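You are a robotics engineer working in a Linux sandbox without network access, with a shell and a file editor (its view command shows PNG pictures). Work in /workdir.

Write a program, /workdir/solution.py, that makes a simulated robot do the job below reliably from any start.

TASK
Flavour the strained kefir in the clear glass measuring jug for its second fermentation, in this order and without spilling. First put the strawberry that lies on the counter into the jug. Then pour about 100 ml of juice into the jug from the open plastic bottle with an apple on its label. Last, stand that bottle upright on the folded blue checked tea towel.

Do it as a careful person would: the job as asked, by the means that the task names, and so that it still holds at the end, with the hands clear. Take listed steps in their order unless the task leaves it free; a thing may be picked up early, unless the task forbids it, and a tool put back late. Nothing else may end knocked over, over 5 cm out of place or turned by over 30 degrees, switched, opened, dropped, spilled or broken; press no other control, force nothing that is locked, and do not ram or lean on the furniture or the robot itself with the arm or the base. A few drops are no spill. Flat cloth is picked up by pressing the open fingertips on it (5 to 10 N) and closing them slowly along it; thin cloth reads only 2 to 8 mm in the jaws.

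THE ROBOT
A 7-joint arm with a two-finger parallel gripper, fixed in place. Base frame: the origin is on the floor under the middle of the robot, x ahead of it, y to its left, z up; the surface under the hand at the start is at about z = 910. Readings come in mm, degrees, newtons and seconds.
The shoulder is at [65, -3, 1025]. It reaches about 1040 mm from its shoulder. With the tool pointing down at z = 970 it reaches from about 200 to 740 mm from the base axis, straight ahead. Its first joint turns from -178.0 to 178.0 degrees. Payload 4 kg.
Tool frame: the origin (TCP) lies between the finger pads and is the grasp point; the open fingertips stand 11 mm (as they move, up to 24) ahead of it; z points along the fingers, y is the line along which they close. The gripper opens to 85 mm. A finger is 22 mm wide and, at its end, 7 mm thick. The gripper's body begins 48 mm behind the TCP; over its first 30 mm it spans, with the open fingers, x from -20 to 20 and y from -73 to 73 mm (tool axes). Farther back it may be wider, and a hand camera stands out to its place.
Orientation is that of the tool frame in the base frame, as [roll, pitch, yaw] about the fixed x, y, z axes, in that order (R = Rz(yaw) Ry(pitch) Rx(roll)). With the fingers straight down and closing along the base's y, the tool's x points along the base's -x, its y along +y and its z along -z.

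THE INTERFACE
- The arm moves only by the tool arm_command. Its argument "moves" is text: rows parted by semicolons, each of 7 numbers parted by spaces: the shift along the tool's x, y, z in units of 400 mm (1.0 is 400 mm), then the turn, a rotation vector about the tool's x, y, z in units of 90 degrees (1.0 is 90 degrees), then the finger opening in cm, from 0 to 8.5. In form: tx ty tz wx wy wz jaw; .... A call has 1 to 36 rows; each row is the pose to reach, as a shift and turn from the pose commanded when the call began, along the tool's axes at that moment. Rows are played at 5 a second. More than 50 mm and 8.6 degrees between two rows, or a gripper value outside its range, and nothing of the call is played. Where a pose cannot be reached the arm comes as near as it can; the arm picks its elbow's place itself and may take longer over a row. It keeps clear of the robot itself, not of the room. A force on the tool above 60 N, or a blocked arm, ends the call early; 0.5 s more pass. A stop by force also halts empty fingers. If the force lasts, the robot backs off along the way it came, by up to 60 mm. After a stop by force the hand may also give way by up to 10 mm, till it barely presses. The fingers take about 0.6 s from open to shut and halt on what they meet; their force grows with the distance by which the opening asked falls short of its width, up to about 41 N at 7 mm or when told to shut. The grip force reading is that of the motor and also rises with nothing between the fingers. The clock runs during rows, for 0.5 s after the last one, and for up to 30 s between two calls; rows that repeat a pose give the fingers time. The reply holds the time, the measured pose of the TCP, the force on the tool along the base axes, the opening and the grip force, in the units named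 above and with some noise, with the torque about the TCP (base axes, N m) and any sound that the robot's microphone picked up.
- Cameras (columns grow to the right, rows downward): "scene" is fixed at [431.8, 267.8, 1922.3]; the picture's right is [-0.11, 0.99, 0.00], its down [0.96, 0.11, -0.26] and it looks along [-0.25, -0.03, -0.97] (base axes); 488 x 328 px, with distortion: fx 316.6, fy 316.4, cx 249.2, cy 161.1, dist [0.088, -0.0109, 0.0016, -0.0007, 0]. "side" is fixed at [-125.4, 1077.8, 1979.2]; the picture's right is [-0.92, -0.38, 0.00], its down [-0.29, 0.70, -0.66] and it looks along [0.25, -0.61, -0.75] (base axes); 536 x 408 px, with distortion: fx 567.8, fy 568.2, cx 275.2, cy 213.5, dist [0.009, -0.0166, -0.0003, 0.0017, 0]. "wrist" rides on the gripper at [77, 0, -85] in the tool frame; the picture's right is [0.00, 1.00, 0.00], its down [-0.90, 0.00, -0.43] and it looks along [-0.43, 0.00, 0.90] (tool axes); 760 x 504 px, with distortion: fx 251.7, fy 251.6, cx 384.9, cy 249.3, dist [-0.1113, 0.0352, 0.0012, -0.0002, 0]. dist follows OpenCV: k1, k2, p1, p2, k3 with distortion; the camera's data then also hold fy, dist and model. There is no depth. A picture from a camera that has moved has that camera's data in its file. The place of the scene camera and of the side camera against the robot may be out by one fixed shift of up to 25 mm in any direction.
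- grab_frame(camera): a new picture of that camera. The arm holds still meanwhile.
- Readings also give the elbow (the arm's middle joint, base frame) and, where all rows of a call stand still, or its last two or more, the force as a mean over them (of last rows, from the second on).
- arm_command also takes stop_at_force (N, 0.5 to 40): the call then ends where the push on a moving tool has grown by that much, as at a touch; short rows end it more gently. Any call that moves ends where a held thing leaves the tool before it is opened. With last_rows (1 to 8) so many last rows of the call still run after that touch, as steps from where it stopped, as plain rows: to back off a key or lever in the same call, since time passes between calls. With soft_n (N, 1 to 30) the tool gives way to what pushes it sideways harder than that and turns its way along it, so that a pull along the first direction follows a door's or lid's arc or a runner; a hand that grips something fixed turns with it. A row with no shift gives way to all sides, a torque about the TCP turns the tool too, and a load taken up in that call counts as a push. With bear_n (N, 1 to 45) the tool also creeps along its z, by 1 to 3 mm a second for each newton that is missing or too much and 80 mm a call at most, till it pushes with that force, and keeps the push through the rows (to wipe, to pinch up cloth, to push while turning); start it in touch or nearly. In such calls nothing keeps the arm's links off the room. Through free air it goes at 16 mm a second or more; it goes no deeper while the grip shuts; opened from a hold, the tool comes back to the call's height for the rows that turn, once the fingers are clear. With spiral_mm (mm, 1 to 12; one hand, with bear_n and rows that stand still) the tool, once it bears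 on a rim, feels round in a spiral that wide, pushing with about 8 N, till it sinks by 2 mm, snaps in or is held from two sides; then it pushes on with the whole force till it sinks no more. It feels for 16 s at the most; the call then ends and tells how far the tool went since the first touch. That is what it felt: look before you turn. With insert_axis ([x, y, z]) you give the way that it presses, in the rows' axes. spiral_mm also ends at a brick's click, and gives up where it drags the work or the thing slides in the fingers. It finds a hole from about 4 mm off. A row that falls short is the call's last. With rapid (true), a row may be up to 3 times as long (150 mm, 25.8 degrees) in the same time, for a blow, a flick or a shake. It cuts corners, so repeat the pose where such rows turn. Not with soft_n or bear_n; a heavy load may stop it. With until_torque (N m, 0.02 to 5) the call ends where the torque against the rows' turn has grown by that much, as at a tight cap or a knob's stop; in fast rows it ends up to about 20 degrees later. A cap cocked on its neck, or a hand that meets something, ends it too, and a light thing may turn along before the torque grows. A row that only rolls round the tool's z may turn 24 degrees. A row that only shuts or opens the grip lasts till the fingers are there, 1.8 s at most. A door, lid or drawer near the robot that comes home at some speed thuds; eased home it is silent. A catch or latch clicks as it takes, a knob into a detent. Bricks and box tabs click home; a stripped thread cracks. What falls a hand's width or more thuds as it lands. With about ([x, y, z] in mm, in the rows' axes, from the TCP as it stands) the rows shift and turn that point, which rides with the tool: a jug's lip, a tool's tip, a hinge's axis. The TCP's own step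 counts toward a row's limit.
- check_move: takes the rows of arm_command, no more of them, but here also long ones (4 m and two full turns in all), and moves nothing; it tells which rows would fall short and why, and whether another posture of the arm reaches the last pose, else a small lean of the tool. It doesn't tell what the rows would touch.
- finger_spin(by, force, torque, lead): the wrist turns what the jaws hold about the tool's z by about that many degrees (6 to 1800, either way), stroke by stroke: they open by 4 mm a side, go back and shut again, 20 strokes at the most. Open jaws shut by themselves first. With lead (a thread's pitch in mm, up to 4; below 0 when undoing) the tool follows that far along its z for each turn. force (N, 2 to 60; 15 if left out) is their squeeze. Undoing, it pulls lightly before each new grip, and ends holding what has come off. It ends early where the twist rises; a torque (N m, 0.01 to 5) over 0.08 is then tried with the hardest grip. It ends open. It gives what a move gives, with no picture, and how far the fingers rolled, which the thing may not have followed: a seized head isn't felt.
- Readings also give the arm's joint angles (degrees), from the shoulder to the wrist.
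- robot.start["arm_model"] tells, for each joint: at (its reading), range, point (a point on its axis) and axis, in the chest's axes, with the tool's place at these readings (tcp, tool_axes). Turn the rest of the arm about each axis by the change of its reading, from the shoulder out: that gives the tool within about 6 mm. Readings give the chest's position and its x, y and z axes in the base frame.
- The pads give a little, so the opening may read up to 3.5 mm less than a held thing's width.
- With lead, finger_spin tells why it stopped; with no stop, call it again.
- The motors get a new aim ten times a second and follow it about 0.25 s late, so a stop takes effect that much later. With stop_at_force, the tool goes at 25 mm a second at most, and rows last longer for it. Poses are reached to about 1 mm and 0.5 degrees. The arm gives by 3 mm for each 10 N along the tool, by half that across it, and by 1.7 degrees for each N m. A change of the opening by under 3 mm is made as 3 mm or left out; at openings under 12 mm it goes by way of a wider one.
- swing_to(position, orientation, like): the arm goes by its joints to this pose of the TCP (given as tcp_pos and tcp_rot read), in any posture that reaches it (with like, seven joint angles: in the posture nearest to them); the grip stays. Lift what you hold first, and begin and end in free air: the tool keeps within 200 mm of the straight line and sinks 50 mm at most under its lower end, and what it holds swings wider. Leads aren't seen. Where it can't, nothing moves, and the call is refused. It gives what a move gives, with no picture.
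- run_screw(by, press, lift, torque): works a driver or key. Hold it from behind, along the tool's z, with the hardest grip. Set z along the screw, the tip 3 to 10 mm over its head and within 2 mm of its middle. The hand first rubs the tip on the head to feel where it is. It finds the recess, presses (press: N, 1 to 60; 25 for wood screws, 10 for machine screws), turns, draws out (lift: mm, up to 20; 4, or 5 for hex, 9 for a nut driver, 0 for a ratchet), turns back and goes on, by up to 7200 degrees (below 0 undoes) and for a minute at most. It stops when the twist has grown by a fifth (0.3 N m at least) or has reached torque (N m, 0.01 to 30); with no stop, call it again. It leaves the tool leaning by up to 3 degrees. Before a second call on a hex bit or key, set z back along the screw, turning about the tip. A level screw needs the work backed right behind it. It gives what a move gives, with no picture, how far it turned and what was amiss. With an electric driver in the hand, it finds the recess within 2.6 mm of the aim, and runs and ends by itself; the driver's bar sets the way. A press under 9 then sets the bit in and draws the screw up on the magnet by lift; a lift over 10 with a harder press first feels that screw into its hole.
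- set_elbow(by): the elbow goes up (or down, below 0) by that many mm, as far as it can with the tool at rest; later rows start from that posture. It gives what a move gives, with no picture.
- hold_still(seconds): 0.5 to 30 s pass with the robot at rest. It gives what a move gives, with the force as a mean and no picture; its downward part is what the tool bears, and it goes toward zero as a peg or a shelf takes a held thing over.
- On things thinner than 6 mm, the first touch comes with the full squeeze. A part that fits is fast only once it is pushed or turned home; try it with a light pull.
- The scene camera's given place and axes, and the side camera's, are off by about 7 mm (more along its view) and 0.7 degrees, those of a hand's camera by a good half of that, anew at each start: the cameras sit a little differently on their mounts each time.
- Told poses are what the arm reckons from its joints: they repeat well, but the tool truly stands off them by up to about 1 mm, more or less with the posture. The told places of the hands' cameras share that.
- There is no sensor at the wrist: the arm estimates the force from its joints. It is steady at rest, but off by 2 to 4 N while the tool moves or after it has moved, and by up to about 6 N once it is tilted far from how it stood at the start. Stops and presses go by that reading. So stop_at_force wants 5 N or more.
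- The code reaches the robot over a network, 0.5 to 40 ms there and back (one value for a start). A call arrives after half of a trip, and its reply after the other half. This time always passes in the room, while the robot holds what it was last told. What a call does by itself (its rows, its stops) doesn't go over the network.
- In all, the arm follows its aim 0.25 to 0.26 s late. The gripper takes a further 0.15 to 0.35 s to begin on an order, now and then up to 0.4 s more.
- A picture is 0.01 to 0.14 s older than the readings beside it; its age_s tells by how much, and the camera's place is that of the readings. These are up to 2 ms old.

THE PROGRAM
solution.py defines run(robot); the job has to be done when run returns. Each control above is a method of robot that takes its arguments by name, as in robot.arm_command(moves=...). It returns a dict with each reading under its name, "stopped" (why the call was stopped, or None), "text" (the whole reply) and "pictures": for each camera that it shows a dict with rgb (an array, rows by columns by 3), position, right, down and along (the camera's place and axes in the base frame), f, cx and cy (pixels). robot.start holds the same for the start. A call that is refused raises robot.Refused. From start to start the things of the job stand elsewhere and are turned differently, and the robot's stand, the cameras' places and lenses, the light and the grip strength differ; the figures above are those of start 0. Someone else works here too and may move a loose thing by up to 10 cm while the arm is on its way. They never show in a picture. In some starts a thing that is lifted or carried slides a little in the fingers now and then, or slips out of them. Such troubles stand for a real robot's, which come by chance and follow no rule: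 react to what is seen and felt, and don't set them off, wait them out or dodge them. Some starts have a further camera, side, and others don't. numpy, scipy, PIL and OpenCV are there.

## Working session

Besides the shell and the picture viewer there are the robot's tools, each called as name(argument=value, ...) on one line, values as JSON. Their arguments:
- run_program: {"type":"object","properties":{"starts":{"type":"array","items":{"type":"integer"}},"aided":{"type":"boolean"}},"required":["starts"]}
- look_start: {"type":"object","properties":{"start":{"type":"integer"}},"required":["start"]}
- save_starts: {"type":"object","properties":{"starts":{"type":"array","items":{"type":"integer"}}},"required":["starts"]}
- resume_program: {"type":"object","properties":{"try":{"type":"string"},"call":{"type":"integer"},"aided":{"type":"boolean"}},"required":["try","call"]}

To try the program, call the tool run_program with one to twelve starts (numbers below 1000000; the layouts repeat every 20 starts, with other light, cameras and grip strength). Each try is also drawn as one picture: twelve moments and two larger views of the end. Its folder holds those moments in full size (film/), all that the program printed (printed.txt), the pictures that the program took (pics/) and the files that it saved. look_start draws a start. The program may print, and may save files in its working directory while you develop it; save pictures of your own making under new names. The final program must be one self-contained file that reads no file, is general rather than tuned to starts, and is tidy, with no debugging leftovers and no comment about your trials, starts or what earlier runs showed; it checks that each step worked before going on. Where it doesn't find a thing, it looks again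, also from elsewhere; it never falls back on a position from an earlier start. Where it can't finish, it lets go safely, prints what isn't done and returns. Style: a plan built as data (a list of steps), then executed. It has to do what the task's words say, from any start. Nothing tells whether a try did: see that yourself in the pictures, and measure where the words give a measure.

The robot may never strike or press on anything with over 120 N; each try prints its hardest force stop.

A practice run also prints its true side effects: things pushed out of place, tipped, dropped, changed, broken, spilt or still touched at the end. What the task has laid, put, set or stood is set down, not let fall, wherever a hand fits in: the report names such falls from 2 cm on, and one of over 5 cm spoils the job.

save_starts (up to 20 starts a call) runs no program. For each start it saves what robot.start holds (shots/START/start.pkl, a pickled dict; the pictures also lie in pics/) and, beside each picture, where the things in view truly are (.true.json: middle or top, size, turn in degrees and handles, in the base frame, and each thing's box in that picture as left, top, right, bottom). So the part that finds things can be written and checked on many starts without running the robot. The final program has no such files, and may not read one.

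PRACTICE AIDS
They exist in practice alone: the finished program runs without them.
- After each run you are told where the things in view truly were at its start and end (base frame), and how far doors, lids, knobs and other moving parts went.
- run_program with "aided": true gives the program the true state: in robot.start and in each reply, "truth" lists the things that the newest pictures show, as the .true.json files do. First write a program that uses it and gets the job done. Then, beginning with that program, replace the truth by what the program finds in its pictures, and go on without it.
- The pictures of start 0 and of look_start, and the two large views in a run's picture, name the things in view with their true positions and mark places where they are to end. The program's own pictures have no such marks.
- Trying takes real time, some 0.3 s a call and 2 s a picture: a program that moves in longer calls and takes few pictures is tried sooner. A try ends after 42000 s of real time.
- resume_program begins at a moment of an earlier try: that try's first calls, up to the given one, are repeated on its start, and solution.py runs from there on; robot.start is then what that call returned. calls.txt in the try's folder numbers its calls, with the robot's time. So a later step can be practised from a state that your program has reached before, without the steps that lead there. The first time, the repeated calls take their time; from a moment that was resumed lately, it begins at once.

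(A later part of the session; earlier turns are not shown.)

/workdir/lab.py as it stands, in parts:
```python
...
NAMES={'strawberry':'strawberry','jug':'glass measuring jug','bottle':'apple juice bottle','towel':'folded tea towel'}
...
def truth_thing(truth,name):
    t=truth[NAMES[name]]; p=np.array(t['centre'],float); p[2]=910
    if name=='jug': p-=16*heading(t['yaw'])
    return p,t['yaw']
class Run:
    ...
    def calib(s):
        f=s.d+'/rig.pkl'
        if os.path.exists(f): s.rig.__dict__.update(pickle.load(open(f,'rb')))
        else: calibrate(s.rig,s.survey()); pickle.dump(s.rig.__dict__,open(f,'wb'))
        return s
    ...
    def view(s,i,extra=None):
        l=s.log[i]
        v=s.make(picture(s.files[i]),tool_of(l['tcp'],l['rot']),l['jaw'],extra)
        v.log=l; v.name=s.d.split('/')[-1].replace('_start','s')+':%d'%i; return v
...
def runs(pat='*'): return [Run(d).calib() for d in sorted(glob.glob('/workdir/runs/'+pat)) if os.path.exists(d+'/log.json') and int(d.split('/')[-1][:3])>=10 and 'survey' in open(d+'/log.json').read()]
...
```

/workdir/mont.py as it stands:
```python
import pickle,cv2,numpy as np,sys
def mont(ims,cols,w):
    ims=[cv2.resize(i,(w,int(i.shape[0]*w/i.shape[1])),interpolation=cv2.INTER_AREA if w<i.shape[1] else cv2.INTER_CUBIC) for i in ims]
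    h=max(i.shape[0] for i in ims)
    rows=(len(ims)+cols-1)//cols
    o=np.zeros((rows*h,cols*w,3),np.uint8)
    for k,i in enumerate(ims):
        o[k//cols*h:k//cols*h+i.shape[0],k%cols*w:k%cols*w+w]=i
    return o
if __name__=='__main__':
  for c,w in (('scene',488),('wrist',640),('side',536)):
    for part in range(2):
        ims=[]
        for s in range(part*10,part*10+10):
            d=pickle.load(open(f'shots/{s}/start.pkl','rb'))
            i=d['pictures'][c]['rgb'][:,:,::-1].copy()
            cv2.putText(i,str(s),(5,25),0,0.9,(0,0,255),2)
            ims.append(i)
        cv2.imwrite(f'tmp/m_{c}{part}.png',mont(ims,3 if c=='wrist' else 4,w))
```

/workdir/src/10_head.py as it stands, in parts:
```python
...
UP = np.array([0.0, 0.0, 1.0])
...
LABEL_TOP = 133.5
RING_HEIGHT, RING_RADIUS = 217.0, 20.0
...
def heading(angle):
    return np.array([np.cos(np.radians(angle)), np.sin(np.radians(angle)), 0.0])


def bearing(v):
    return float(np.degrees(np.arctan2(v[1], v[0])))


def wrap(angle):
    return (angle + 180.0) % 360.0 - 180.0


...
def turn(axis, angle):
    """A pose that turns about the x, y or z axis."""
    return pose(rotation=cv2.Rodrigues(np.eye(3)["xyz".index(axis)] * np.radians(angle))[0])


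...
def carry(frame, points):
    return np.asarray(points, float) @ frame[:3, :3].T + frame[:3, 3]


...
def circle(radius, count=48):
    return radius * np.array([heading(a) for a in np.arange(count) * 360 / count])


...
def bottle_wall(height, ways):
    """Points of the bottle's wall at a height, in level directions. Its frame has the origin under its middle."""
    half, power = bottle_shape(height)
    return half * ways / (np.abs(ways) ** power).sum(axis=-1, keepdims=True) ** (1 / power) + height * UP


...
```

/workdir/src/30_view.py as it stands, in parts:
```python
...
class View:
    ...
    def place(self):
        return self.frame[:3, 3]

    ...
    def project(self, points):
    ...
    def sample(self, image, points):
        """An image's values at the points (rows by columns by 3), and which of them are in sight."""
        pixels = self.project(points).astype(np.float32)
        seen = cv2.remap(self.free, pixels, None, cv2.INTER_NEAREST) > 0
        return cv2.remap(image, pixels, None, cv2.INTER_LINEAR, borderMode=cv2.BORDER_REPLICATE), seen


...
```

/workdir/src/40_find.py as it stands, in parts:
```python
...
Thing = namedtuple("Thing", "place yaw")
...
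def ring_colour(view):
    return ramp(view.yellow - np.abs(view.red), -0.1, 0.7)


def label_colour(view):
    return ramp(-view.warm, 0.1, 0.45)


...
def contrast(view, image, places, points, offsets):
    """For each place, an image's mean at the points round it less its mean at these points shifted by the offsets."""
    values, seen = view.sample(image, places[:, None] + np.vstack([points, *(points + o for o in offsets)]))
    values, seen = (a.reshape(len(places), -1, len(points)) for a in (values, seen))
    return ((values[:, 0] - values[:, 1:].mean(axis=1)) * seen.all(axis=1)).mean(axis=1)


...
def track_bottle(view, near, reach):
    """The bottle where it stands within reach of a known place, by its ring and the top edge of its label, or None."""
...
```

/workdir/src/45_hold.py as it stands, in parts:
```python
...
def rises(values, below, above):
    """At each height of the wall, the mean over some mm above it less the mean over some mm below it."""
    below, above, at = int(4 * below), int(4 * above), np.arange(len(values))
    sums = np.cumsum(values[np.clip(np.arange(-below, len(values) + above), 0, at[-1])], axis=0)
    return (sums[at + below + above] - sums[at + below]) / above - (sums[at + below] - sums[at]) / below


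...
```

```bash
cd /workdir && cat src/60_job* src/70_plan*
```

```text
# ---------------------------------------------------------------- the steps

SURVEYS = (((-40, -6, 28, 62), 80), ((-55, -25, 10, 45, 68), 68), ((-45, -20, 5, 30, 55), 88))
# For a close look at each thing: the height to aim at, the distance and the dip.
VIEWPOINTS = {"strawberry": (BERRY_MIDDLE, 260, 80), "jug": (KEFIR_HEIGHT, 280, 80),
              "bottle": (LABEL_TOP, 270, 50), "towel": (TOWEL_HEIGHT, 380, 70)}


class Job(Scene):
    """The steps of the job, and how far it has come."""

    def __init__(self, robot):
        super().__init__(Arm(robot))
        self.surveys = itertools.cycle(SURVEYS)
        self.calibrated = False
        self.carried, self.taken_from = None, None
        self.way_out, self.hidden = [], None
        self.berry_in_jug, self.bottle_on_towel = False, False
        self.first_content = None
        self.weighed, self.poured = 0.0, 0.0

    # ---- looking

    def view_of(self, picture):
        balls = [hand_balls(self.arm.jaw)]
        if self.carried == "strawberry":
            balls.append([(0, 0, 12, 24)])
        if self.hold:
            balls.append(moved_balls(self.hold.pose, bottle_core()))
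        return View(picture, self.rig, moved_balls(self.arm.measured(), np.vstack(balls)))

    def look(self):
        view = self.view_of(self.arm.robot.grab_frame(camera="wrist")["pictures"]["wrist"])
        if self.hold:
            self.hold.follow(view, self.arm.measured())
        return view

    def missing(self):
        settled = (self.carried, "strawberry" if self.berry_in_jug else None)
        return [name for name in FINDERS if name not in self.things and name not in settled]

    def note(self, name, found):
        """Keeps the place of a thing that was looked for. Returns whether it was found."""
        if found:
            self.things[name] = found
            if name == "strawberry" and "jug" in self.things:
                self.berry_in_jug = apart(found.place, self.things["jug"].place) < KEFIR_RADIUS + 5
        return found is not None

    def search(self, name, views, patch):
        """Looks for a thing on a patch of the counter."""
        if name != "bottle" and "bottle" in self.things:
            views = [view.without(moved_balls(pose(self.things["bottle"].place), bottle_core())) for view in views]
        rise = (15 * self.berry_in_jug + self.poured) / JUG_ML_PER_MM
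        return self.note(name, find_jug(views, patch, rise) if name == "jug" else FINDERS[name](views, patch))

    def spot(self, name, view):
        """Looks for a thing near where it was."""
        before = self.things[name]
        if name == "bottle":
            return self.note(name, track_bottle(view, before, 110))
        patch = Patch(before.place, 270 if name == "towel" else 200, 1.5, before.place[2])
        patch.wanted = patch.within(before.place, 130)
        return self.search(name, [view], patch)

    def locate(self, name):
        """Has a close look at a thing, if need be from several sides, and at the tall things near it."""
        height, distance, dip = VIEWPOINTS[name]
        place = self.things[name].place
        near = [other for other in ("bottle", "jug")
                if other != name and other in self.things and apart(self.things[other].place, place) < 300]
        for further, aside in ((0, 0), (70, 30), (140, -30)):
            try:
                choice = self.viewpoint(name, place + height * UP, distance + further, dip, aside)
            except Setback:
                continue
            self.arm.travel(choice.joints, self.obstacles())
            view = self.look()
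            for other in near:
                self.spot(other, view)
            if self.spot(name, view):
                return
        del self.things[name]
        raise Setback(f"the {name} is no longer where it was")

    def survey(self):
        """Looks over the counter from high up, works out how the hand's camera sits, and finds what is missing."""
        self.put_back()
        azimuths, dip = next(self.surveys)
        views = [self.view_of(self.arm.reading["pictures"]["wrist"])] if self.arm.reading is self.arm.robot.start else []
        cylinders = self.obstacles(floor=0 if "bottle" in self.things else BOTTLE_HEIGHT + 20)
        for azimuth in azimuths if self.outward(self.arm.aim[:3, 3]) < 20 else azimuths[::-1]:
            target = self.model.base + 500 * heading(azimuth) + self.rig.counter * UP
            self.arm.travel(self.model.posture(looking_at(target, 500, azimuth, dip)), cylinders)
            views.append(self.look())
        if not self.calibrated:
            calibrate(self.rig, views)
            self.calibrated = True
        patch = Patch((420, 60), 760, 2.5, self.rig.counter)
        patch.wanted = patch.within(self.model.base, 830) & ~patch.within(self.model.base, 230)
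        unseen = [name for name in self.missing() if not self.search(name, views, patch)]
        if unseen:
            raise Setback(f"not seen: {', '.join(unseen)}")

    # ---- getting there and away

    def approach(self, name, choice):
        """Goes along the chosen poses to a thing. It looks from each but the last, and corrects the next by that.

        Where the thing is out of sight, it looks from elsewhere; if it is still there, the next approach goes on.
        """
        planned, fold = self.things[name], 4 if name == "bottle" else 2
        self.arm.travel(choice.joints, self.obstacles())
        for count, goal in enumerate(choice.poses):
            thing = self.things[name]
            if apart(thing.place, planned.place) > 12 or abs(wrap(fold * (thing.yaw - planned.yaw))) > fold * 20:
                raise Setback(f"the {name} has been moved")
            self.go(shifted(goal, thing.place - planned.place), step=12, angle=4)
            self.way_out = [earlier[:3, 3] - goal[:3, 3] for earlier in choice.poses[:count]][::-1]
            if goal is not choice.poses[-1] and not self.spot(name, self.look()) and self.hidden != name:
                self.leave()
                self.locate(name)
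                self.hidden = name if apart(self.things[name].place, planned.place) < 12 else None
                raise Setback(f"the {name} was out of sight")

    def go(self, *waypoints, **options):
        """Moves, and checks that the arm got there and still has what it carries."""
        arrived = self.arm.move(*waypoints, **options)
        self.check_grip()
        if not arrived:
            raise Setback(f"the arm did not get through ({self.arm.reading['stopped'] or 'out of reach'})")

    def leave(self):
        """Takes the hand back out to free air."""
        start, way, self.way_out = self.arm.aim, self.way_out, []
        if way:
            self.arm.move(*(shifted(start, shift) for shift in way), step=15)

    def check_grip(self):
        """Notices when the carried thing has left the fingers. It is then looked for under the hand."""
        name, reading = self.carried, self.arm.reading
        if name is None or reading["grip_force"] > 0.7:
            return
        self.things[name] = self.taken_from._replace(place=np.append(self.arm.measured()[:2, 3], self.rig.counter))
        back = -100 * self.arm.aim[:3, 2]
        self.carried, self.hold, self.way_out = None, None, [back, back + 100 * UP] if self.hold else self.way_out
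        raise Setback(f"the {name} has slipped out of the fingers")

    def recover(self):
        """After a setback: opens an empty hand and takes it out to free air."""
        with contextlib.suppress(Setback):
            if self.carried:
                self.arm.wait(0.5)
                self.check_grip()
        if not self.carried and self.arm.jaw < BERRY_OPENING:
            self.arm.set_jaw(self.arm.jaw + 8)
        elif not self.carried and self.arm.jaw > BERRY_OPENING:
            self.arm.set_jaw(OPEN)
        self.leave()

    def put_back(self):
        """Sets a held bottle down where it was taken from."""
        if self.carried == "bottle":
            self.set_down(self.taken_from.place, *self.setting_down(self.taken_from.place))

    def let_go(self):
        """Sets down whatever is in the hand, where it was taken from."""
        self.put_back()
        if self.carried == "strawberry":
            self.things["strawberry"] = self.taken_from
            choice = self.berry_grasp()
            self.arm.travel(choice.joints, self.obstacles())
            self.arm.move(*choice.poses, step=12, stop_at_force=7)
            self.arm.set_jaw(BERRY_OPENING)
            self.carried = None
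            self.arm.move(*choice.poses[-2::-1])

    # ---- the strawberry

    def pick_berry(self):
        self.arm.set_jaw(BERRY_OPENING)
        self.locate("strawberry")
        if self.berry_in_jug:
            return
        self.approach("strawberry", self.berry_grasp())
        for width in (BERRY_GRIP, BERRY_GRIP, BERRY_GRIP - 2):
            self.arm.set_jaw(42)
            self.arm.set_jaw(width)
            if self.arm.reading["grip_force"] > 2:
                break
        else:
            raise Setback("the fingers missed the strawberry")
        self.carried, self.taken_from = "strawberry", self.things.pop("strawberry")
        self.leave()
        self.check_grip()

    def put_berry(self):
        self.approach("jug", self.berry_release())
        self.arm.set_jaw(self.arm.jaw + 7)
        self.carried = None
        self.leave()
        self.things["strawberry"] = self.things["jug"]
        if not (self.spot("strawberry", self.look()) and self.berry_in_jug):
            self.locate("strawberry")

    # ---- the bottle

    def take_bottle(self):
        self.arm.set_jaw(OPEN)
        self.locate("bottle")
        self.approach("bottle", self.bottle_grasp())
        self.arm.set_jaw(74, BOTTLE_GRIP)
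        if not BOTTLE_GRIP + 1.5 < self.arm.reading["gripper_width"] < 76:
            raise Setback("the fingers did not close on the bottle's faces")
        tool, place = self.arm.measured(), self.things["bottle"].place
        azimuth = bearing(tool[:3, 2])
        across = heading(azimuth + 90)
        self.hold = Hold(tool, pose(place - across * (across @ (place - tool[:3, 3]))) @ turn("z", azimuth))
        self.carried, self.taken_from = "bottle", self.things.pop("bottle")
        self.look()
        self.go(shifted(self.arm.aim, 10 * UP), step=5)
        self.go(self.carrying(place, azimuth), step=15)
        self.way_out = []
        self.look()
        if not self.weighed:
            self.first_content = self.hold.content
        self.check_hold()

    def check_hold(self):
        """Sets the bottle down for a new grip once it has slid too far."""
        if not self.hold.is_firm():
            self.put_back()
            raise Setback("the bottle has slid in the fingers")

    def carry_to(self, goal):
        self.go(*self.way_to(goal), step=25, angle=5)

    def peek(self, name, stance=None, azimuth=None):
        """Looks past the held bottle at a thing, if need be from elsewhere too, and checks that it has not moved."""
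        planned = self.things[name]
        target = planned.place + VIEWPOINTS[name][0] * UP
        for wider, aside in ((0.0, 0), (0.35, -25), (0.5, 25)):
            if wider or not stance:
                stance = self.peeking_stance(target, (stance.azimuth if stance else azimuth) + aside, wider)
            self.carry_to(self.peeking(target, stance, wider))
            if self.spot(name, self.look()):
                if wider or apart(self.things[name].place, planned.place) > 20:
                    raise Setback(f"the {name} has been moved")
                return
        del self.things[name]
        raise Setback(f"the {name} is no longer where it was")

    def pour(self):
        """Pours by weight, then checks by the level in the righted bottle. Too little leads to another pour."""
        content, doubt = (self.hold.content, 30) if self.hold.level else (600 - self.poured, 80)
        stance = self.pouring_stance(tilt_for(content - 220))
        self.peek("jug", stance)
        tilts = np.linspace(SAFE_TILT, tilt_for(content + 2 * doubt), 8)
        self.hold.level = None
        try:
            self.go(*(self.pouring(stance, tilt) for tilt in tilts), step=15)
            self.meter(stance, Gauge(content, doubt, tilts[-1], self.arm.reading["clock"]))
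        finally:
            if self.hold:
                self.arm.move(*(self.pouring(stance, tilt) for tilt in tilts[::-1]), step=20)
                self.arm.move(self.way_to(self.arm.aim)[0], step=20, angle=4)
        self.arm.wait(2.0)
        self.check_grip()
        self.look()
        if self.first_content and self.hold.level:
            self.poured = np.clip(self.weighed, *(self.first_content - self.hold.content + np.array([-25, 25])))
        self.check_hold()

    def meter(self, stance, gauge):
        """Tilts the bottle on whenever the flow is slow, until the gauge tells that enough has run out."""
        wanted = JUICE_WANTED - self.poured
        try:
            while gauge.volume(1.3) < wanted and gauge.tilt < TILTS.max():
                if gauge.sluggish() and gauge.volume(5.0) < wanted:
                    tilt = tilt_for(bottle_room(gauge.tilt) - np.clip(wanted - gauge.volume(0), 20, 45))
                    self.go(self.pouring(stance, tilt))
                    gauge.moved(self.arm.reading["clock"], tilt)
                self.arm.wait(0.5)
                self.check_grip()
                gauge.weigh(self.arm.reading["clock"], self.arm.reading["mean force"])
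        finally:
            self.weighed += gauge.volume(0.8)
            self.poured += gauge.volume(0.8)

    def set_down(self, place, azimuth, way):
        """Stands the held bottle at a place, by touch, and takes the hand away."""
        self.carry_to(self.carrying(place, azimuth))
        self.look()
        self.way_out = [(CARRY_HEIGHT - 40) * UP]
        self.go(self.standing(place + 30 * UP, azimuth), step=15, angle=3)
        self.look()
        felt = not self.arm.move(self.standing(place - 22 * UP, azimuth), step=2.5, stop_at_force=7)
        self.check_grip()
        foot = (self.arm.measured() @ self.hold.pose)[:3, 3]
        if not felt or abs(foot[2] - place[2]) > 14:
            raise Setback("the bottle did not touch down at the expected height")
        self.arm.set_jaw(68, 74, OPEN)
        self.things["bottle"] = Thing(np.append(foot[:2], place[2]), azimuth)
        self.carried, self.hold, self.way_out = None, None, way
        self.leave()

    def stand_bottle(self):
        self.peek("towel", azimuth=self.setting_down(self.things["towel"].place + TOWEL_HEIGHT * UP)[0])
        place = self.things["towel"].place + TOWEL_HEIGHT * UP
        self.set_down(place, *self.setting_down(place))
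        self.arm.move(shifted(self.arm.aim, 60 * UP), shifted(self.arm.aim, 60 * UP) @ turn("y", -30), step=20)
        view = self.look()
        for name in [name for name in ("bottle", "towel") if not self.spot(name, view)]:
            self.locate(name)
        self.bottle_on_towel = apart(self.things["bottle"].place, self.things["towel"].place) < 42
        if not self.bottle_on_towel:
            raise Setback("the bottle does not stand well on the towel")


# ---------------------------------------------------------------- the plan

Step = namedtuple("Step", "task action done tries")

PLAN = [
    Step("find the things", Job.survey, lambda job: not job.missing(), 5),
    Step("pick up the strawberry", Job.pick_berry, lambda job: job.berry_in_jug or job.carried == "strawberry", 8),
    Step("put the strawberry into the jug", Job.put_berry, lambda job: job.berry_in_jug, 8),
    Step("pick up the bottle", Job.take_bottle, lambda job: job.bottle_on_towel or job.carried == "bottle", 8),
    Step("pour the juice", Job.pour, lambda job: job.poured > JUICE_WANTED - JUICE_SLACK, 6),
    Step("stand the bottle on the towel", Job.stand_bottle, lambda job: job.bottle_on_towel, 6),
]


def run(robot):
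    """Always works on the first step that is not done, so that a setback leads back to the step that mends it."""
    job, tries = Job(robot), Counter()
    while True:
        step = next((step for step in PLAN if not step.done(job)), None)
        if step is None:
            print(f"Done: the strawberry and about {job.poured:.0f} ml of juice are in the jug, "
                  "and the bottle stands on the towel.")
            return
        if tries[step.task] == step.tries:
            break
        tries[step.task] += 1
        try:
            step.action(job)
        except (Setback, robot.Refused) as trouble:
            print(f"Trying to {step.task}: {trouble}.")
            job.recover()
    try:
        job.let_go()
    except (Setback, robot.Refused) as trouble:
        print(f"Trying to let go: {trouble}.")
    print("Not done: " + "; ".join(step.task for step in PLAN if not step.done(job)) + ".")
```

```bash
cd /workdir && cat dev/spy.py; cat lab.py; cat tmp/t7.py; cat build.sh brief.sh
```

```text
import json,inspect,traceback,time
STATE={}; LOG=[]
NAMES={'strawberry':'strawberry','jug':'glass measuring jug','bottle':'apple juice bottle','towel':'folded tea towel'}
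def _r(v): return [round(float(x),1) for x in v]
def true_thing(name):
    t=STATE['truth'].get(NAMES[name])
    if not t: return None
    p=np.array(t['centre'],float); p[2]=910
    if name=='jug': p-=16*heading(t['yaw'])
    return Thing(p,t['yaw'])
class Spy:
    def __init__(s,r):
        s._r=r; s.start=r.start; s.Refused=r.Refused; s.n=0; s.last=r.start; STATE['truth']={}; s.seen(r.start)
    def seen(s,rep):
        for t in rep.get('truth',[]) or []:
            o=STATE['truth'].get(t['name']); job=STATE.get('job')
            if o and t['name'] in NAMES.values() and np.linalg.norm(np.subtract(o['centre'],t['centre']))>2.5 and not (job and NAMES.get(job.carried)==t['name']):
                print('   TRUTH',t['name'],o['centre'],'->',t['centre'],t['yaw'],t['tilt'])
            STATE['truth'][t['name']]=t
    def __getattr__(s,name):
        f=getattr(s._r,name)
        def call(**kw):
            who=[x.function for x in inspect.stack(0)[1:10] if x.function not in('<lambda>','<genexpr>','<listcomp>','<module>','call','run','play','move','must_move','swing','look','go','w')][:3]
            try: rep=f(**kw)
            except s._r.Refused as e:
                print('REFUSED',name,who,e); raise
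            s.n+=1; s.seen(rep); job=STATE.get('job')
            if name=='grab_frame':
                LOG.append(dict(n=s.n,cam=kw['camera'],who=who,tcp=s.last['tcp_pos'],rot=s.last['tcp_rot'],jaw=job.arm.jaw,held=job.hold and job.hold.pose.tolist(),carried=job.carried,poured=job.poured,
                    truth={k:v for k,v in STATE['truth'].items()},now=[t['name'] for t in rep.get('truth',[]) or []]))
                json.dump(LOG,open('log.json','w')); print(s.n,'PIC',len(LOG)-1,*who)
            elif 'tcp_pos' in rep:
                s.last=rep
                extra=[l for l in rep['text'].split('\n') if not l.startswith(('chest','elbow','joint','tcp_','clock','wrist_force','mean force','moment','grip'))]
                print(s.n,name[:5],'/'.join(who),'t',rep['clock'],rep['tcp_pos'],'F',rep.get('mean force',rep['wrist_force']),'w',rep['gripper_width'],rep['grip_force'],'q',[round(v) for v in rep['joint angles']],*extra)
            return rep
        return call
def _after(cls,fn,g):
    f=getattr(cls,fn)
    def w(self,*a,**k):
        out=f(self,*a,**k); g(self,out,*a,**k); return out
    setattr(cls,fn,w)
def _found(job,ok,name,*a,**k):
    t=true_thing(name); f=job.things.get(name)
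    if not ok: print('   SEE',name,'NONE')
    else: print('   SEE',name,_r(f.place),f.yaw and round(f.yaw),*(('err',_r((f.place-t.place)[:2]),f.yaw and round(wrap(f.yaw-t.yaw))) if t else ()))
def _held(h,out,view,tool):
    t=STATE['truth'].get(NAMES['bottle']); B=tool@h.pose
    print('   HOLD',_r(h.pose[:3,3]),'level',h.level and round(h.level,1),h.level and round(h.content),*(('err',_r(carry(np.linalg.inv(B),t['centre'])-116.5*UP),'tilt',round(np.degrees(np.arccos(min(1,B[2,2])))),t['tilt']) if t else ()))
_after(Job,'__init__',lambda job,o,r: STATE.update(job=job))
_after(Job,'spot',_found); _after(Job,'search',lambda j,ok,name,views,p: len(views)>1 and _found(j,ok,name))
_after(Hold,'follow',_held)
_after(Job,'meter',lambda j,o,st,g: print('   GAUGE %.1f first %.0f tilt %.1f'%(j.weighed,g.expected(g.first),g.tilt),st))
_after(Job,'pour',lambda j,o: print('   POURED %.1f weighed %.1f level %s'%(j.poured,j.weighed,j.first_content and j.hold.level and round(j.first_content-j.hold.content,1))))
_after(Gauge,'weigh',lambda g,o,c,f: print('      g t %.1f tilt %.2f vol %.1f first %.0f flow %.1f'%(c,g.tilt,g.volume(0),g.expected(g.first),g.expected(g.outflow(1.)))))
_cal=calibrate
def calibrate(rig,views):
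    _cal(rig,views); print('   RIG',_r(rig.mount[:3,3]),_r(Rotation.from_matrix(rig.mount[:3,:3]).as_rotvec(degrees=True)),round(rig.counter,1),rig.hue)
_run=run
def run(robot):
    t=time.process_time()
    try: _run(Spy(robot))
    except Exception: print(traceback.format_exc())
    print('CPU',time.process_time()-t)
    print('\n'*3+' '*3000)
"""offline helpers on the real sources"""
import json,glob,pickle,os,sys,time
for _f in sorted(glob.glob('/workdir/src/*.py')): exec(compile(open(_f).read(),_f,'exec'))
np.set_printoptions(precision=1,suppress=True,linewidth=200)
from mont import mont
NAMES={'strawberry':'strawberry','jug':'glass measuring jug','bottle':'apple juice bottle','towel':'folded tea towel'}
def picture(f):
    d=json.load(open(f[:-4]+'.json')); d['rgb']=cv2.imread(f)[:,:,::-1].copy(); return d
def tool_of(p,r): return pose(p,Rotation.from_euler('xyz',r,degrees=True).as_matrix())
def truth_thing(truth,name):
    t=truth[NAMES[name]]; p=np.array(t['centre'],float); p[2]=910
    if name=='jug': p-=16*heading(t['yaw'])
    return p,t['yaw']
class Run:
    def __init__(s,d):
        s.d=d; s.k=int(d.split('start')[-1]); s.log=json.load(open(d+'/log.json'))
        s.files=sorted(glob.glob(d+'/pics/*wrist.png'))
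        s.first=s.files.pop(0); s.log=[l for l in s.log if l['cam']=='wrist']; s.rig=Rig(); s.cache={}
    def start_view(s):
        st=pickle.load(open(f'/workdir/shots/{s.k%20}/start.pkl','rb')); p=picture(s.first)
        return s.make(p,tool_of(st['tcp_pos'],st['tcp_rot']),85)
    def survey(s): return [s.start_view()]+[s.view(i) for i in s.where('survey')]
    def calib(s):
        f=s.d+'/rig.pkl'
        if os.path.exists(f): s.rig.__dict__.update(pickle.load(open(f,'rb')))
        else: calibrate(s.rig,s.survey()); pickle.dump(s.rig.__dict__,open(f,'wb'))
        return s
    def make(s,p,tool,jaw,extra=None):
        balls=hand_balls(jaw)
        if extra is not None: balls=np.vstack([balls,extra])
        v=View(p,s.rig,moved_balls(tool,balls)); v.tool=tool; v.rgb=p['rgb']; return v
    def view(s,i,extra=None):
        l=s.log[i]
        v=s.make(picture(s.files[i]),tool_of(l['tcp'],l['rot']),l['jaw'],extra)
        v.log=l; v.name=s.d.split('/')[-1].replace('_start','s')+':%d'%i; return v
    def where(s,*who): return [i for i,l in enumerate(s.log) if all(w in l['who'] for w in who)]
def runs(pat='*'): return [Run(d).calib() for d in sorted(glob.glob('/workdir/runs/'+pat)) if os.path.exists(d+'/log.json') and int(d.split('/')[-1][:3])>=10 and 'survey' in open(d+'/log.json').read()]
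def heat(s,lo,hi): return cv2.applyColorMap((ramp(s,lo,hi)*255).astype(np.uint8),cv2.COLORMAP_JET)[::-1]
def second(patch,s,p,r=25): return float(s[~patch.within(p,r)].max())
def plot(curves,xr,yr,w=600,h=400):
    im=np.full((h,w,3),255,np.uint8); cols=[(255,0,0),(0,160,0),(0,0,255),(0,160,200),(200,0,200),(0,0,0),(200,160,0),(120,120,120)]
    for x in np.linspace(*xr,11): u=int((x-xr[0])/(xr[1]-xr[0])*w); cv2.line(im,(u,0),(u,h),(220,)*3); cv2.putText(im,'%g'%round(x,2),(u,h-4),0,.4,(0,0,0))
    for y in np.linspace(*yr,6): v=int(h-(y-yr[0])/(yr[1]-yr[0])*h); cv2.line(im,(0,v),(w,v),(220,)*3); cv2.putText(im,'%g'%round(y,2),(0,v+12),0,.4,(0,0,0))
    for k,(x,y,*n) in enumerate(curves):
        P=np.c_[(np.array(x)-xr[0])/(xr[1]-xr[0])*w,h-(np.array(y)-yr[0])/(yr[1]-yr[0])*h]
        cv2.polylines(im,[np.round(P).astype(np.int32)],False,cols[k%8],1,cv2.LINE_AA)
        if n: cv2.putText(im,str(n[0]),(w-90,15+14*k),0,.45,cols[k%8])
    return im
import sys; sys.path.insert(0,'/workdir')
from lab import *
for r in runs(sys.argv[1] if len(sys.argv)>1 else '01*'):
    out=[]
    for i,l in enumerate(r.log):
        if l.get('held') is None and l.get('carried')!='bottle' and l['who'][0]!='survey' and l['jaw']>20:
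            v=r.view(i); p,yaw=truth_thing(l['truth'],'bottle'); p[2]=l['truth'][NAMES['bottle']]['centre'][2]-116.5
            f=track_bottle(v,Thing(p+(7,-6,0),yaw+1000.5),110)
            out.append('%d%s '%(i,l['who'][0][0])+('%.0f/%s'%(apart(f.place,p),'-' if f.yaw==yaw+1000.5 else round((f.yaw-yaw+45)%90-45)) if f else 'NONE'))
    print(r.d[-12:],' | '.join(out))
#!/bin/bash
cd /workdir; cat src/*.py > solution.py
for f in "$@"; do cat dev/$f.py >> solution.py; done
python3 -m py_compile solution.py
#!/bin/bash
# short digest of a dev run
for d in "$@"; do echo "== $d"; grep -vE "^[0-9]+ (swing|hold_|arm_c|PIC)|^ *(g t|TRUTH straw|SEE|HOLD|RIG|REFUSED swing)" $d/printed.txt | grep -v '^ *$' | sed 's/^ *//' | cut -c1-170; grep -E "stopped|out of reach|sound|thud" $d/printed.txt | sed -E 's/ q \[[^]]*\]//' | cut -c1-150; done
```

```bash
cd /workdir && cat > tmp/t9.py <<'E'
import sys; sys.path.insert(0,'/workdir')
from lab import *
def parts(view,place,yaw,slack=2.5):
    yellow, white = ring_colour(view), label_colour(view)
    ring = circle(RING_RADIUS - 0.5, 32)
    edge = carry(turn("z", yaw), bottle_wall(LABEL_TOP, circle(1, 72)))
    flanks=[(3 + slack) * UP, -(3 + slack) * UP, ring * (slack + 1) / 20]
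    P=place[None]
    return float(contrast(view, yellow, P, ring + RING_HEIGHT * UP, flanks)[0]), float(contrast(view, white, P, edge - slack * UP, [2 * slack * UP])[0])
ims=[]
for a in sys.argv[1:]:
    d,ii=a.split(':'); r=Run('/workdir/runs/'+d).calib()
    for i in map(int,ii.split(',')):
        v=r.view(i); l=v.log; p,yaw=truth_thing(l['truth'],'bottle'); p[2]=r.rig.counter
        f=track_bottle(v,Thing(p,yaw),110)
        print(v.name,'cam',v.place-p,'true',np.round(parts(v,p,yaw),2).tolist(),f and ('found',f.place-p,np.round(parts(v,f.place,yaw),2).tolist(),round(wrap(4*(f.yaw-yaw))/4)))
        for base in (v.rgb[:,:,::-1].copy(), cv2.cvtColor((label_colour(v)*255).astype(np.uint8),cv2.COLOR_GRAY2BGR)):
            im=cv2.resize(base,None,fx=2,fy=2)
            for q,c in ((p,(0,255,0)),(f and f.place,(0,0,255))):
                if q is None: continue
                for pts in (circle(20,32)+RING_HEIGHT*UP, carry(turn('z',yaw),bottle_wall(LABEL_TOP,circle(1,72)))):
                    cv2.polylines(im,[np.round(2*v.project(q+pts)).astype(np.int32)],True,c,1)
            ims.append(im[:800,500:1040])
cv2.imwrite('tmp/a.png',np.vstack([np.hstack(ims[0::2]),np.hstack(ims[1::2])]))
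E
python3 tmp/t9.py 026_start13:12,13 026_start28:12; grep -n "SEE bottle\|moved" runs/026_start13/printed.txt | head -20
```

```text
026s13:12 cam [ -72.  -152.4  196.9] true [0.26, 0.15] ('found', array([-1.5, -7.5,  0. ]), [0.34, 0.25], -6)
026s13:13 cam [ -52.3 -114.   187.4] true [0.0, 0.16] ('found', array([  8.8, -46.5,   0. ]), [0.0, 0.22], -16)
026s28:12 cam [-158.3  -47.   191.4] true [0.06, 0.03] ('found', array([-74.3, -16.9,   0. ]), [0.0, 0.24], 0)
12:   SEE bottle [572.5, 184.0, 910.0] -24 err [-2.5, -1.0] 91
19:   SEE bottle [573.0, 183.4, 910.0] -24 err [-2.0, -1.6] 91
51:   SEE bottle [572.4, 184.2, 910.0] -25 err [-2.6, -0.8] 90
59:   SEE bottle [573.8, 183.8, 910.0] -25 err [-1.2, -1.2] 90
62:   SEE bottle [573.5, 177.7, 910.0] -31 err [-1.5, -7.3] 84
65:   SEE bottle [584.2, 138.2, 910.0] -41 err [9.2, -46.8] 74
66:Trying to pick up the bottle: the bottle has been moved.
75:   SEE bottle [573.3, 183.3, 910.0] -25 err [-1.7, -1.7] 90
81:   SEE bottle [573.7, 183.0, 910.0] -26 err [-1.3, -2.0] 89
84:   SEE bottle [573.8, 178.6, 910.0] -31 err [-1.2, -6.4] 84
87:   SEE bottle [584.3, 137.5, 910.0] -41 err [9.3, -47.5] 74
88:Trying to pick up the bottle: the bottle has been moved.
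97:   SEE bottle [572.9, 182.8, 910.0] -24 err [-2.1, -2.2] 91
103:   SEE bottle [571.8, 185.0, 910.0] -23 err [-3.2, -0.0] 92
106:   SEE bottle [569.6, 185.8, 910.0] -21 err [-5.4, 0.8] 94
109:   SEE bottle [539.4, 254.8, 910.0] -21 err [-35.6, 69.8] 94
110:Trying to pick up the bottle: the bottle has been moved.
117:   SEE bottle [572.0, 184.3, 910.0] -28 err [-3.0, -0.7] 87
123:   SEE bottle [571.6, 185.4, 910.0] -23 err [-3.4, 0.4] 92
126:   SEE bottle [569.2, 187.1, 910.0] -21 err [-5.8, 2.1] 94
```

View /workdir/tmp/a.png

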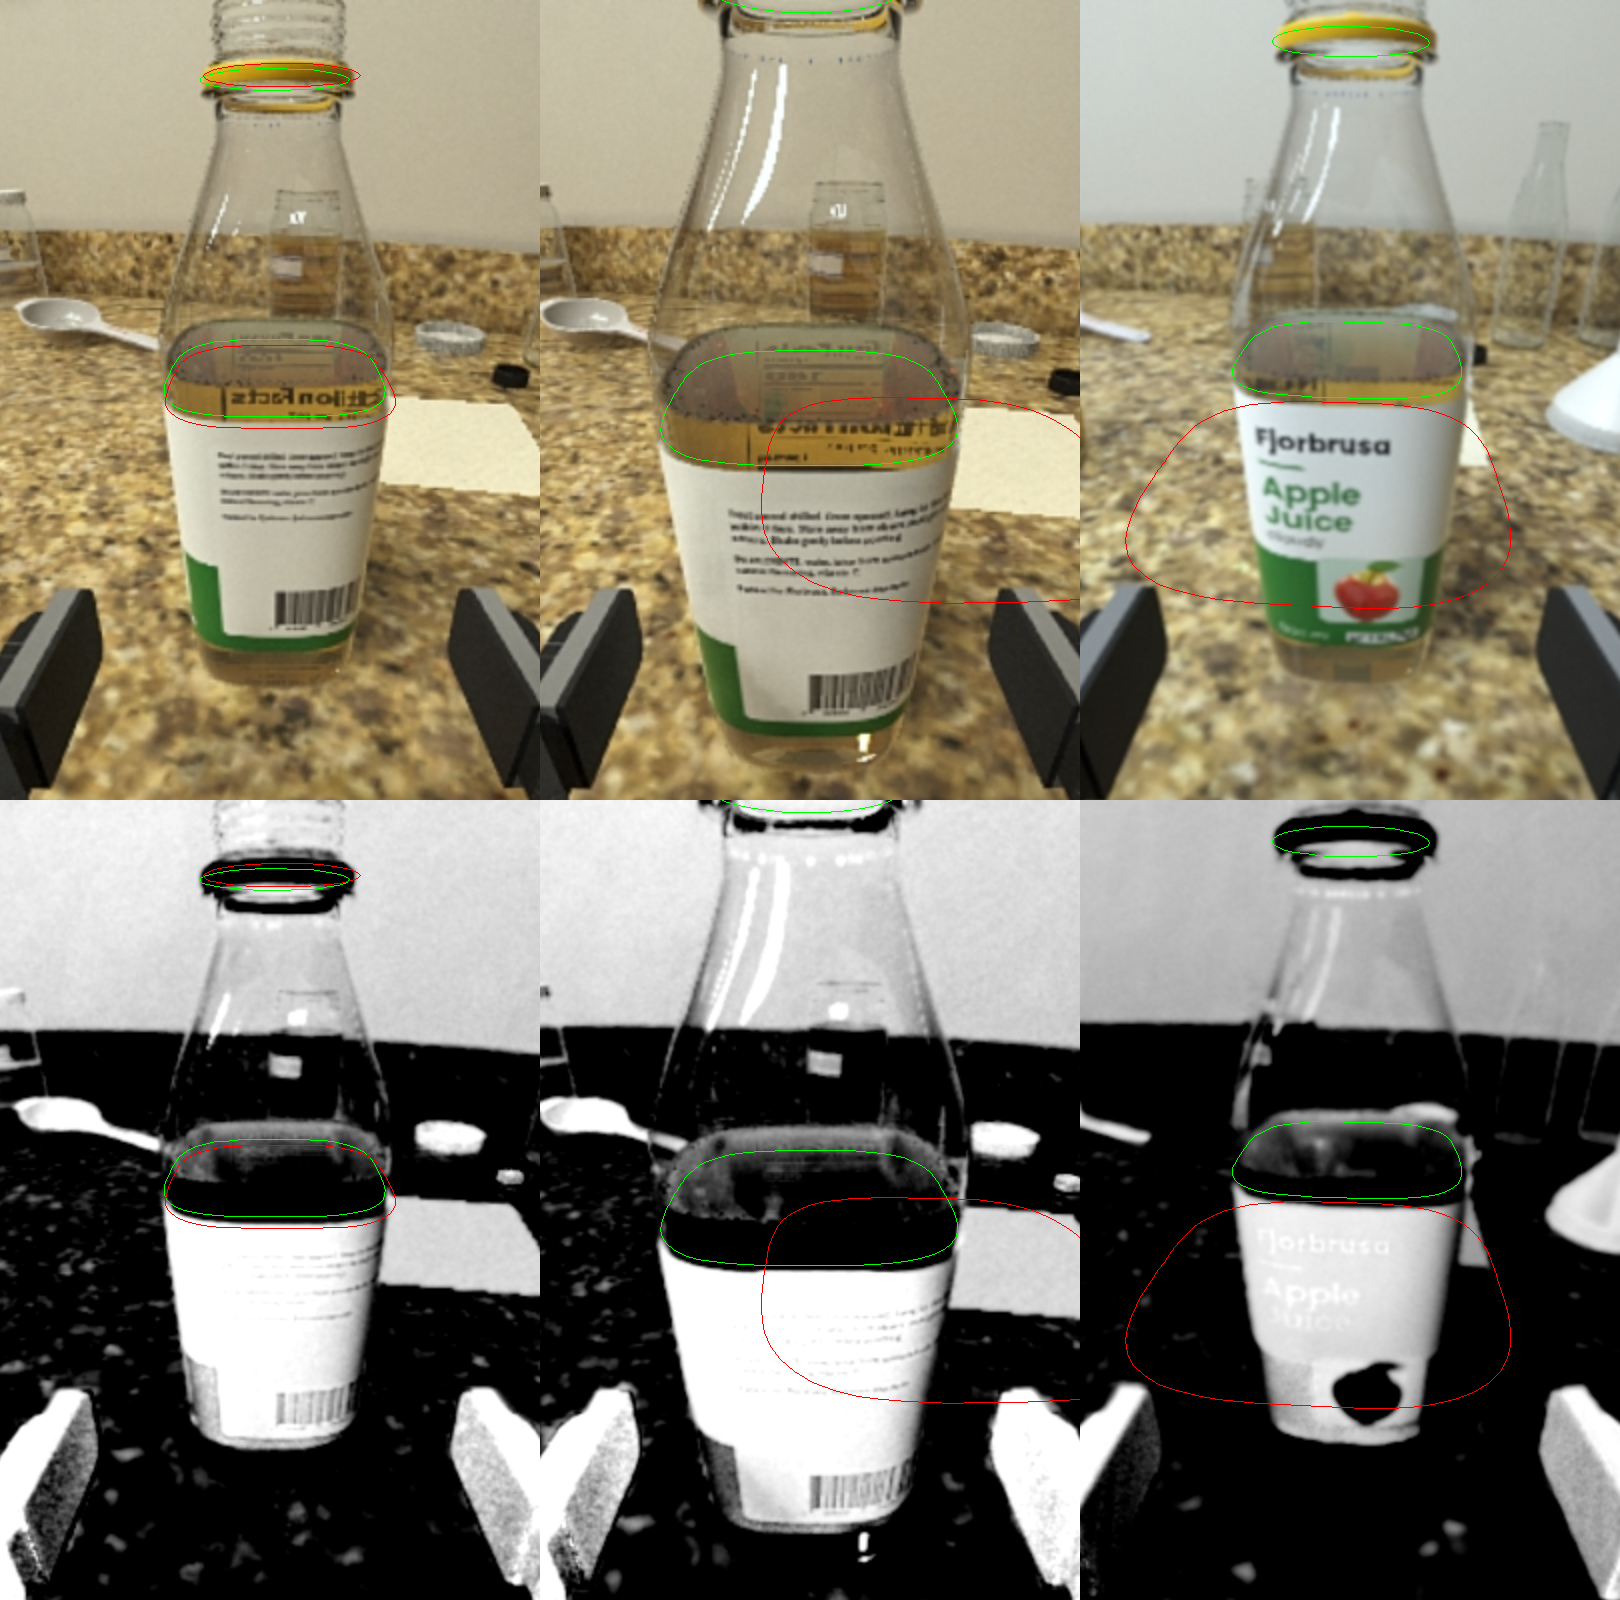

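```bash
cd /workdir && cat > tmp/t10.py <<'E'
import sys; sys.path.insert(0,'/workdir')
from lab import *
res=[]
for r in runs('02*'):
    for i,l in enumerate(r.log):
        if l.get('held') is None and l.get('carried')!='bottle' and l['jaw']>80 and l['who'][0] in('approach','stand_bottle') and i<24:
            v=r.view(i); p,yaw=truth_thing(l['truth'],'bottle'); p[2]=l['truth'][NAMES['bottle']]['centre'][2]-116.5
            d=v.place-p
            if d[2]>300: continue
            ways=np.array([heading(bearing(d)-yaw+a) for a in np.linspace(-35,35,15)])
            z=np.arange(0,150,.25)
            val,seen=v.sample(label_colour(v),p+carry(turn('z',yaw),bottle_wall(z[:,None,None],ways)))
            e=rises(np.median(val,axis=1),2,2)
            zz=np.arange(200,232,.25)
            y=np.median(v.sample(ring_colour(v),p+carry(turn('z',yaw),20*ways+zz[:,None,None]*UP))[0],axis=1)
            res.append((z[np.argmax(e*(z<50))],z[np.argmin(e*(z>100))],zz[np.argmax(np.convolve(y,np.ones(17),'same'))]))
            print(v.name,d,res[-1])
print(np.median(res,axis=0))
E
python3 tmp/t10.py | sed 's/np.float64//g' | tail -50
```

```text
023s5:13 [-17.6  98.6 232. ] ((38.25), (131.0), (218.0))
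023s6:11 [ -93.4 -140.3  286.8] ((34.75), (133.5), (218.5))
023s6:12 [ -92.  -141.   196.3] ((33.75), (134.0), (218.0))
023s6:13 [ -65.2 -103.5  186.8] ((32.5), (133.5), (225.25))
023s7:11 [-95.1 128.1 299. ] ((38.0), (133.5), (219.0))
023s7:12 [-97.2 128.3 208.6] ((39.25), (133.75), (219.25))
023s7:13 [-68.7  89.8 199. ] ((39.75), (134.0), (200.0))
026s10:11 [ -60.9 -155.2  287.6] ((34.75), (131.25), (217.5))
026s10:12 [ -60.7 -155.7  197. ] ((31.0), (132.5), (217.75))
026s10:13 [ -40.8 -112.   186.6] ((31.0), (132.25), (200.0))
026s12:11 [-44.3 121.3 289. ] ((42.5), (133.75), (219.5))
026s12:12 [-45.6 122.  264.2] ((42.5), (133.75), (219.25))
026s12:13 [-36.3  92.  221.2] ((0.0), (133.5), (218.0))
026s13:11 [ -73.5 -150.8  288.3] ((38.0), (131.75), (218.0))
026s13:12 [ -72.  -152.4  197.4] ((30.5), (131.75), (217.25))
026s13:13 [ -52.3 -114.   187.9] ((31.25), (132.5), (206.25))
026s13:15 [ -72.7 -152.1  288.3] ((36.5), (131.0), (217.5))
026s13:16 [ -72.2 -152.6  198.5] ((31.5), (132.25), (217.75))
026s13:17 [ -51.5 -114.1  187.6] ((36.0), (132.0), (206.25))
026s13:19 [-154.2   68.1  288.6] ((28.5), (130.5), (217.25))
026s13:20 [-155.6   69.3  197.8] ((30.0), (131.75), (217.0))
026s13:21 [-113.6   50.6  188.2] ((28.75), (131.25), (206.5))
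026s13:23 [-150.4   78.5  288.5] ((30.0), (130.25), (217.0))
026s14:11 [-123.4  -55.2  286.9] ((30.5), (131.25), (217.5))
026s14:12 [-124.3  -56.4  261.8] ((31.25), (132.0), (218.25))
026s14:13 [-95.  -43.1 218.4] ((0.0), (131.25), (218.25))
026s15:11 [   0.7 -121.9  299.6] ((44.5), (130.25), (216.75))
026s15:12 [   3.2 -124.7  274.9] ((32.25), (130.75), (217.0))
026s15:13 [  2.7 -92.2 232.6] ((33.0), (129.0), (216.5))
026s17:11 [ -53.5 -158.8  289.1] ((35.75), (131.5), (218.5))
026s17:12 [ -54.7 -159.   199.2] ((37.5), (133.25), (218.5))
026s17:13 [ -37.8 -115.9  189.1] ((36.5), (133.0), (207.75))
026s18:11 [-126.6   45.3  291. ] ((43.0), (136.25), (218.75))
026s18:12 [-126.4   44.5  266.1] ((43.0), (135.5), (218.25))
026s18:13 [-96.1  32.8 223.7] ((44.75), (134.75), (217.0))
026s19:11 [ -42.5 -118.   289.5] ((40.75), (133.5), (219.5))
026s19:12 [ -42.6 -117.9  264.4] ((41.25), (134.5), (219.75))
026s19:13 [-33.  -86.7 221.6] ((41.5), (134.0), (218.75))
026s28:11 [-158.8  -45.2  282.6] ((26.25), (128.75), (216.75))
026s28:12 [-158.3  -47.   191.9] ((28.75), (131.25), (217.5))
026s28:14 [-157.2  -48.4  282.7] ((27.0), (129.25), (216.75))
026s28:15 [-156.9  -50.   191.9] ((29.25), (131.25), (217.25))
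026s28:17 [-157.1  -47.5  282.5] ((27.75), (129.25), (217.0))
026s28:18 [-157.6  -49.1  191.8] ((29.0), (131.25), (217.5))
026s28:20 [-156.4  -50.5  282.6] ((27.25), (129.0), (216.75))
026s28:21 [-156.6  -51.6  192.1] ((28.75), (131.25), (217.5))
026s28:23 [-157.6  -47.4  282.5] ((26.75), (129.0), (216.75))
026s29:12 [ -98.3 -109.6  214.5] ((32.5), (133.25), (200.0))
026s29:13 [-66.6 -73.5 205.3] ((36.0), (133.0), (200.0))
[ 33.  131.8 217.5]
```

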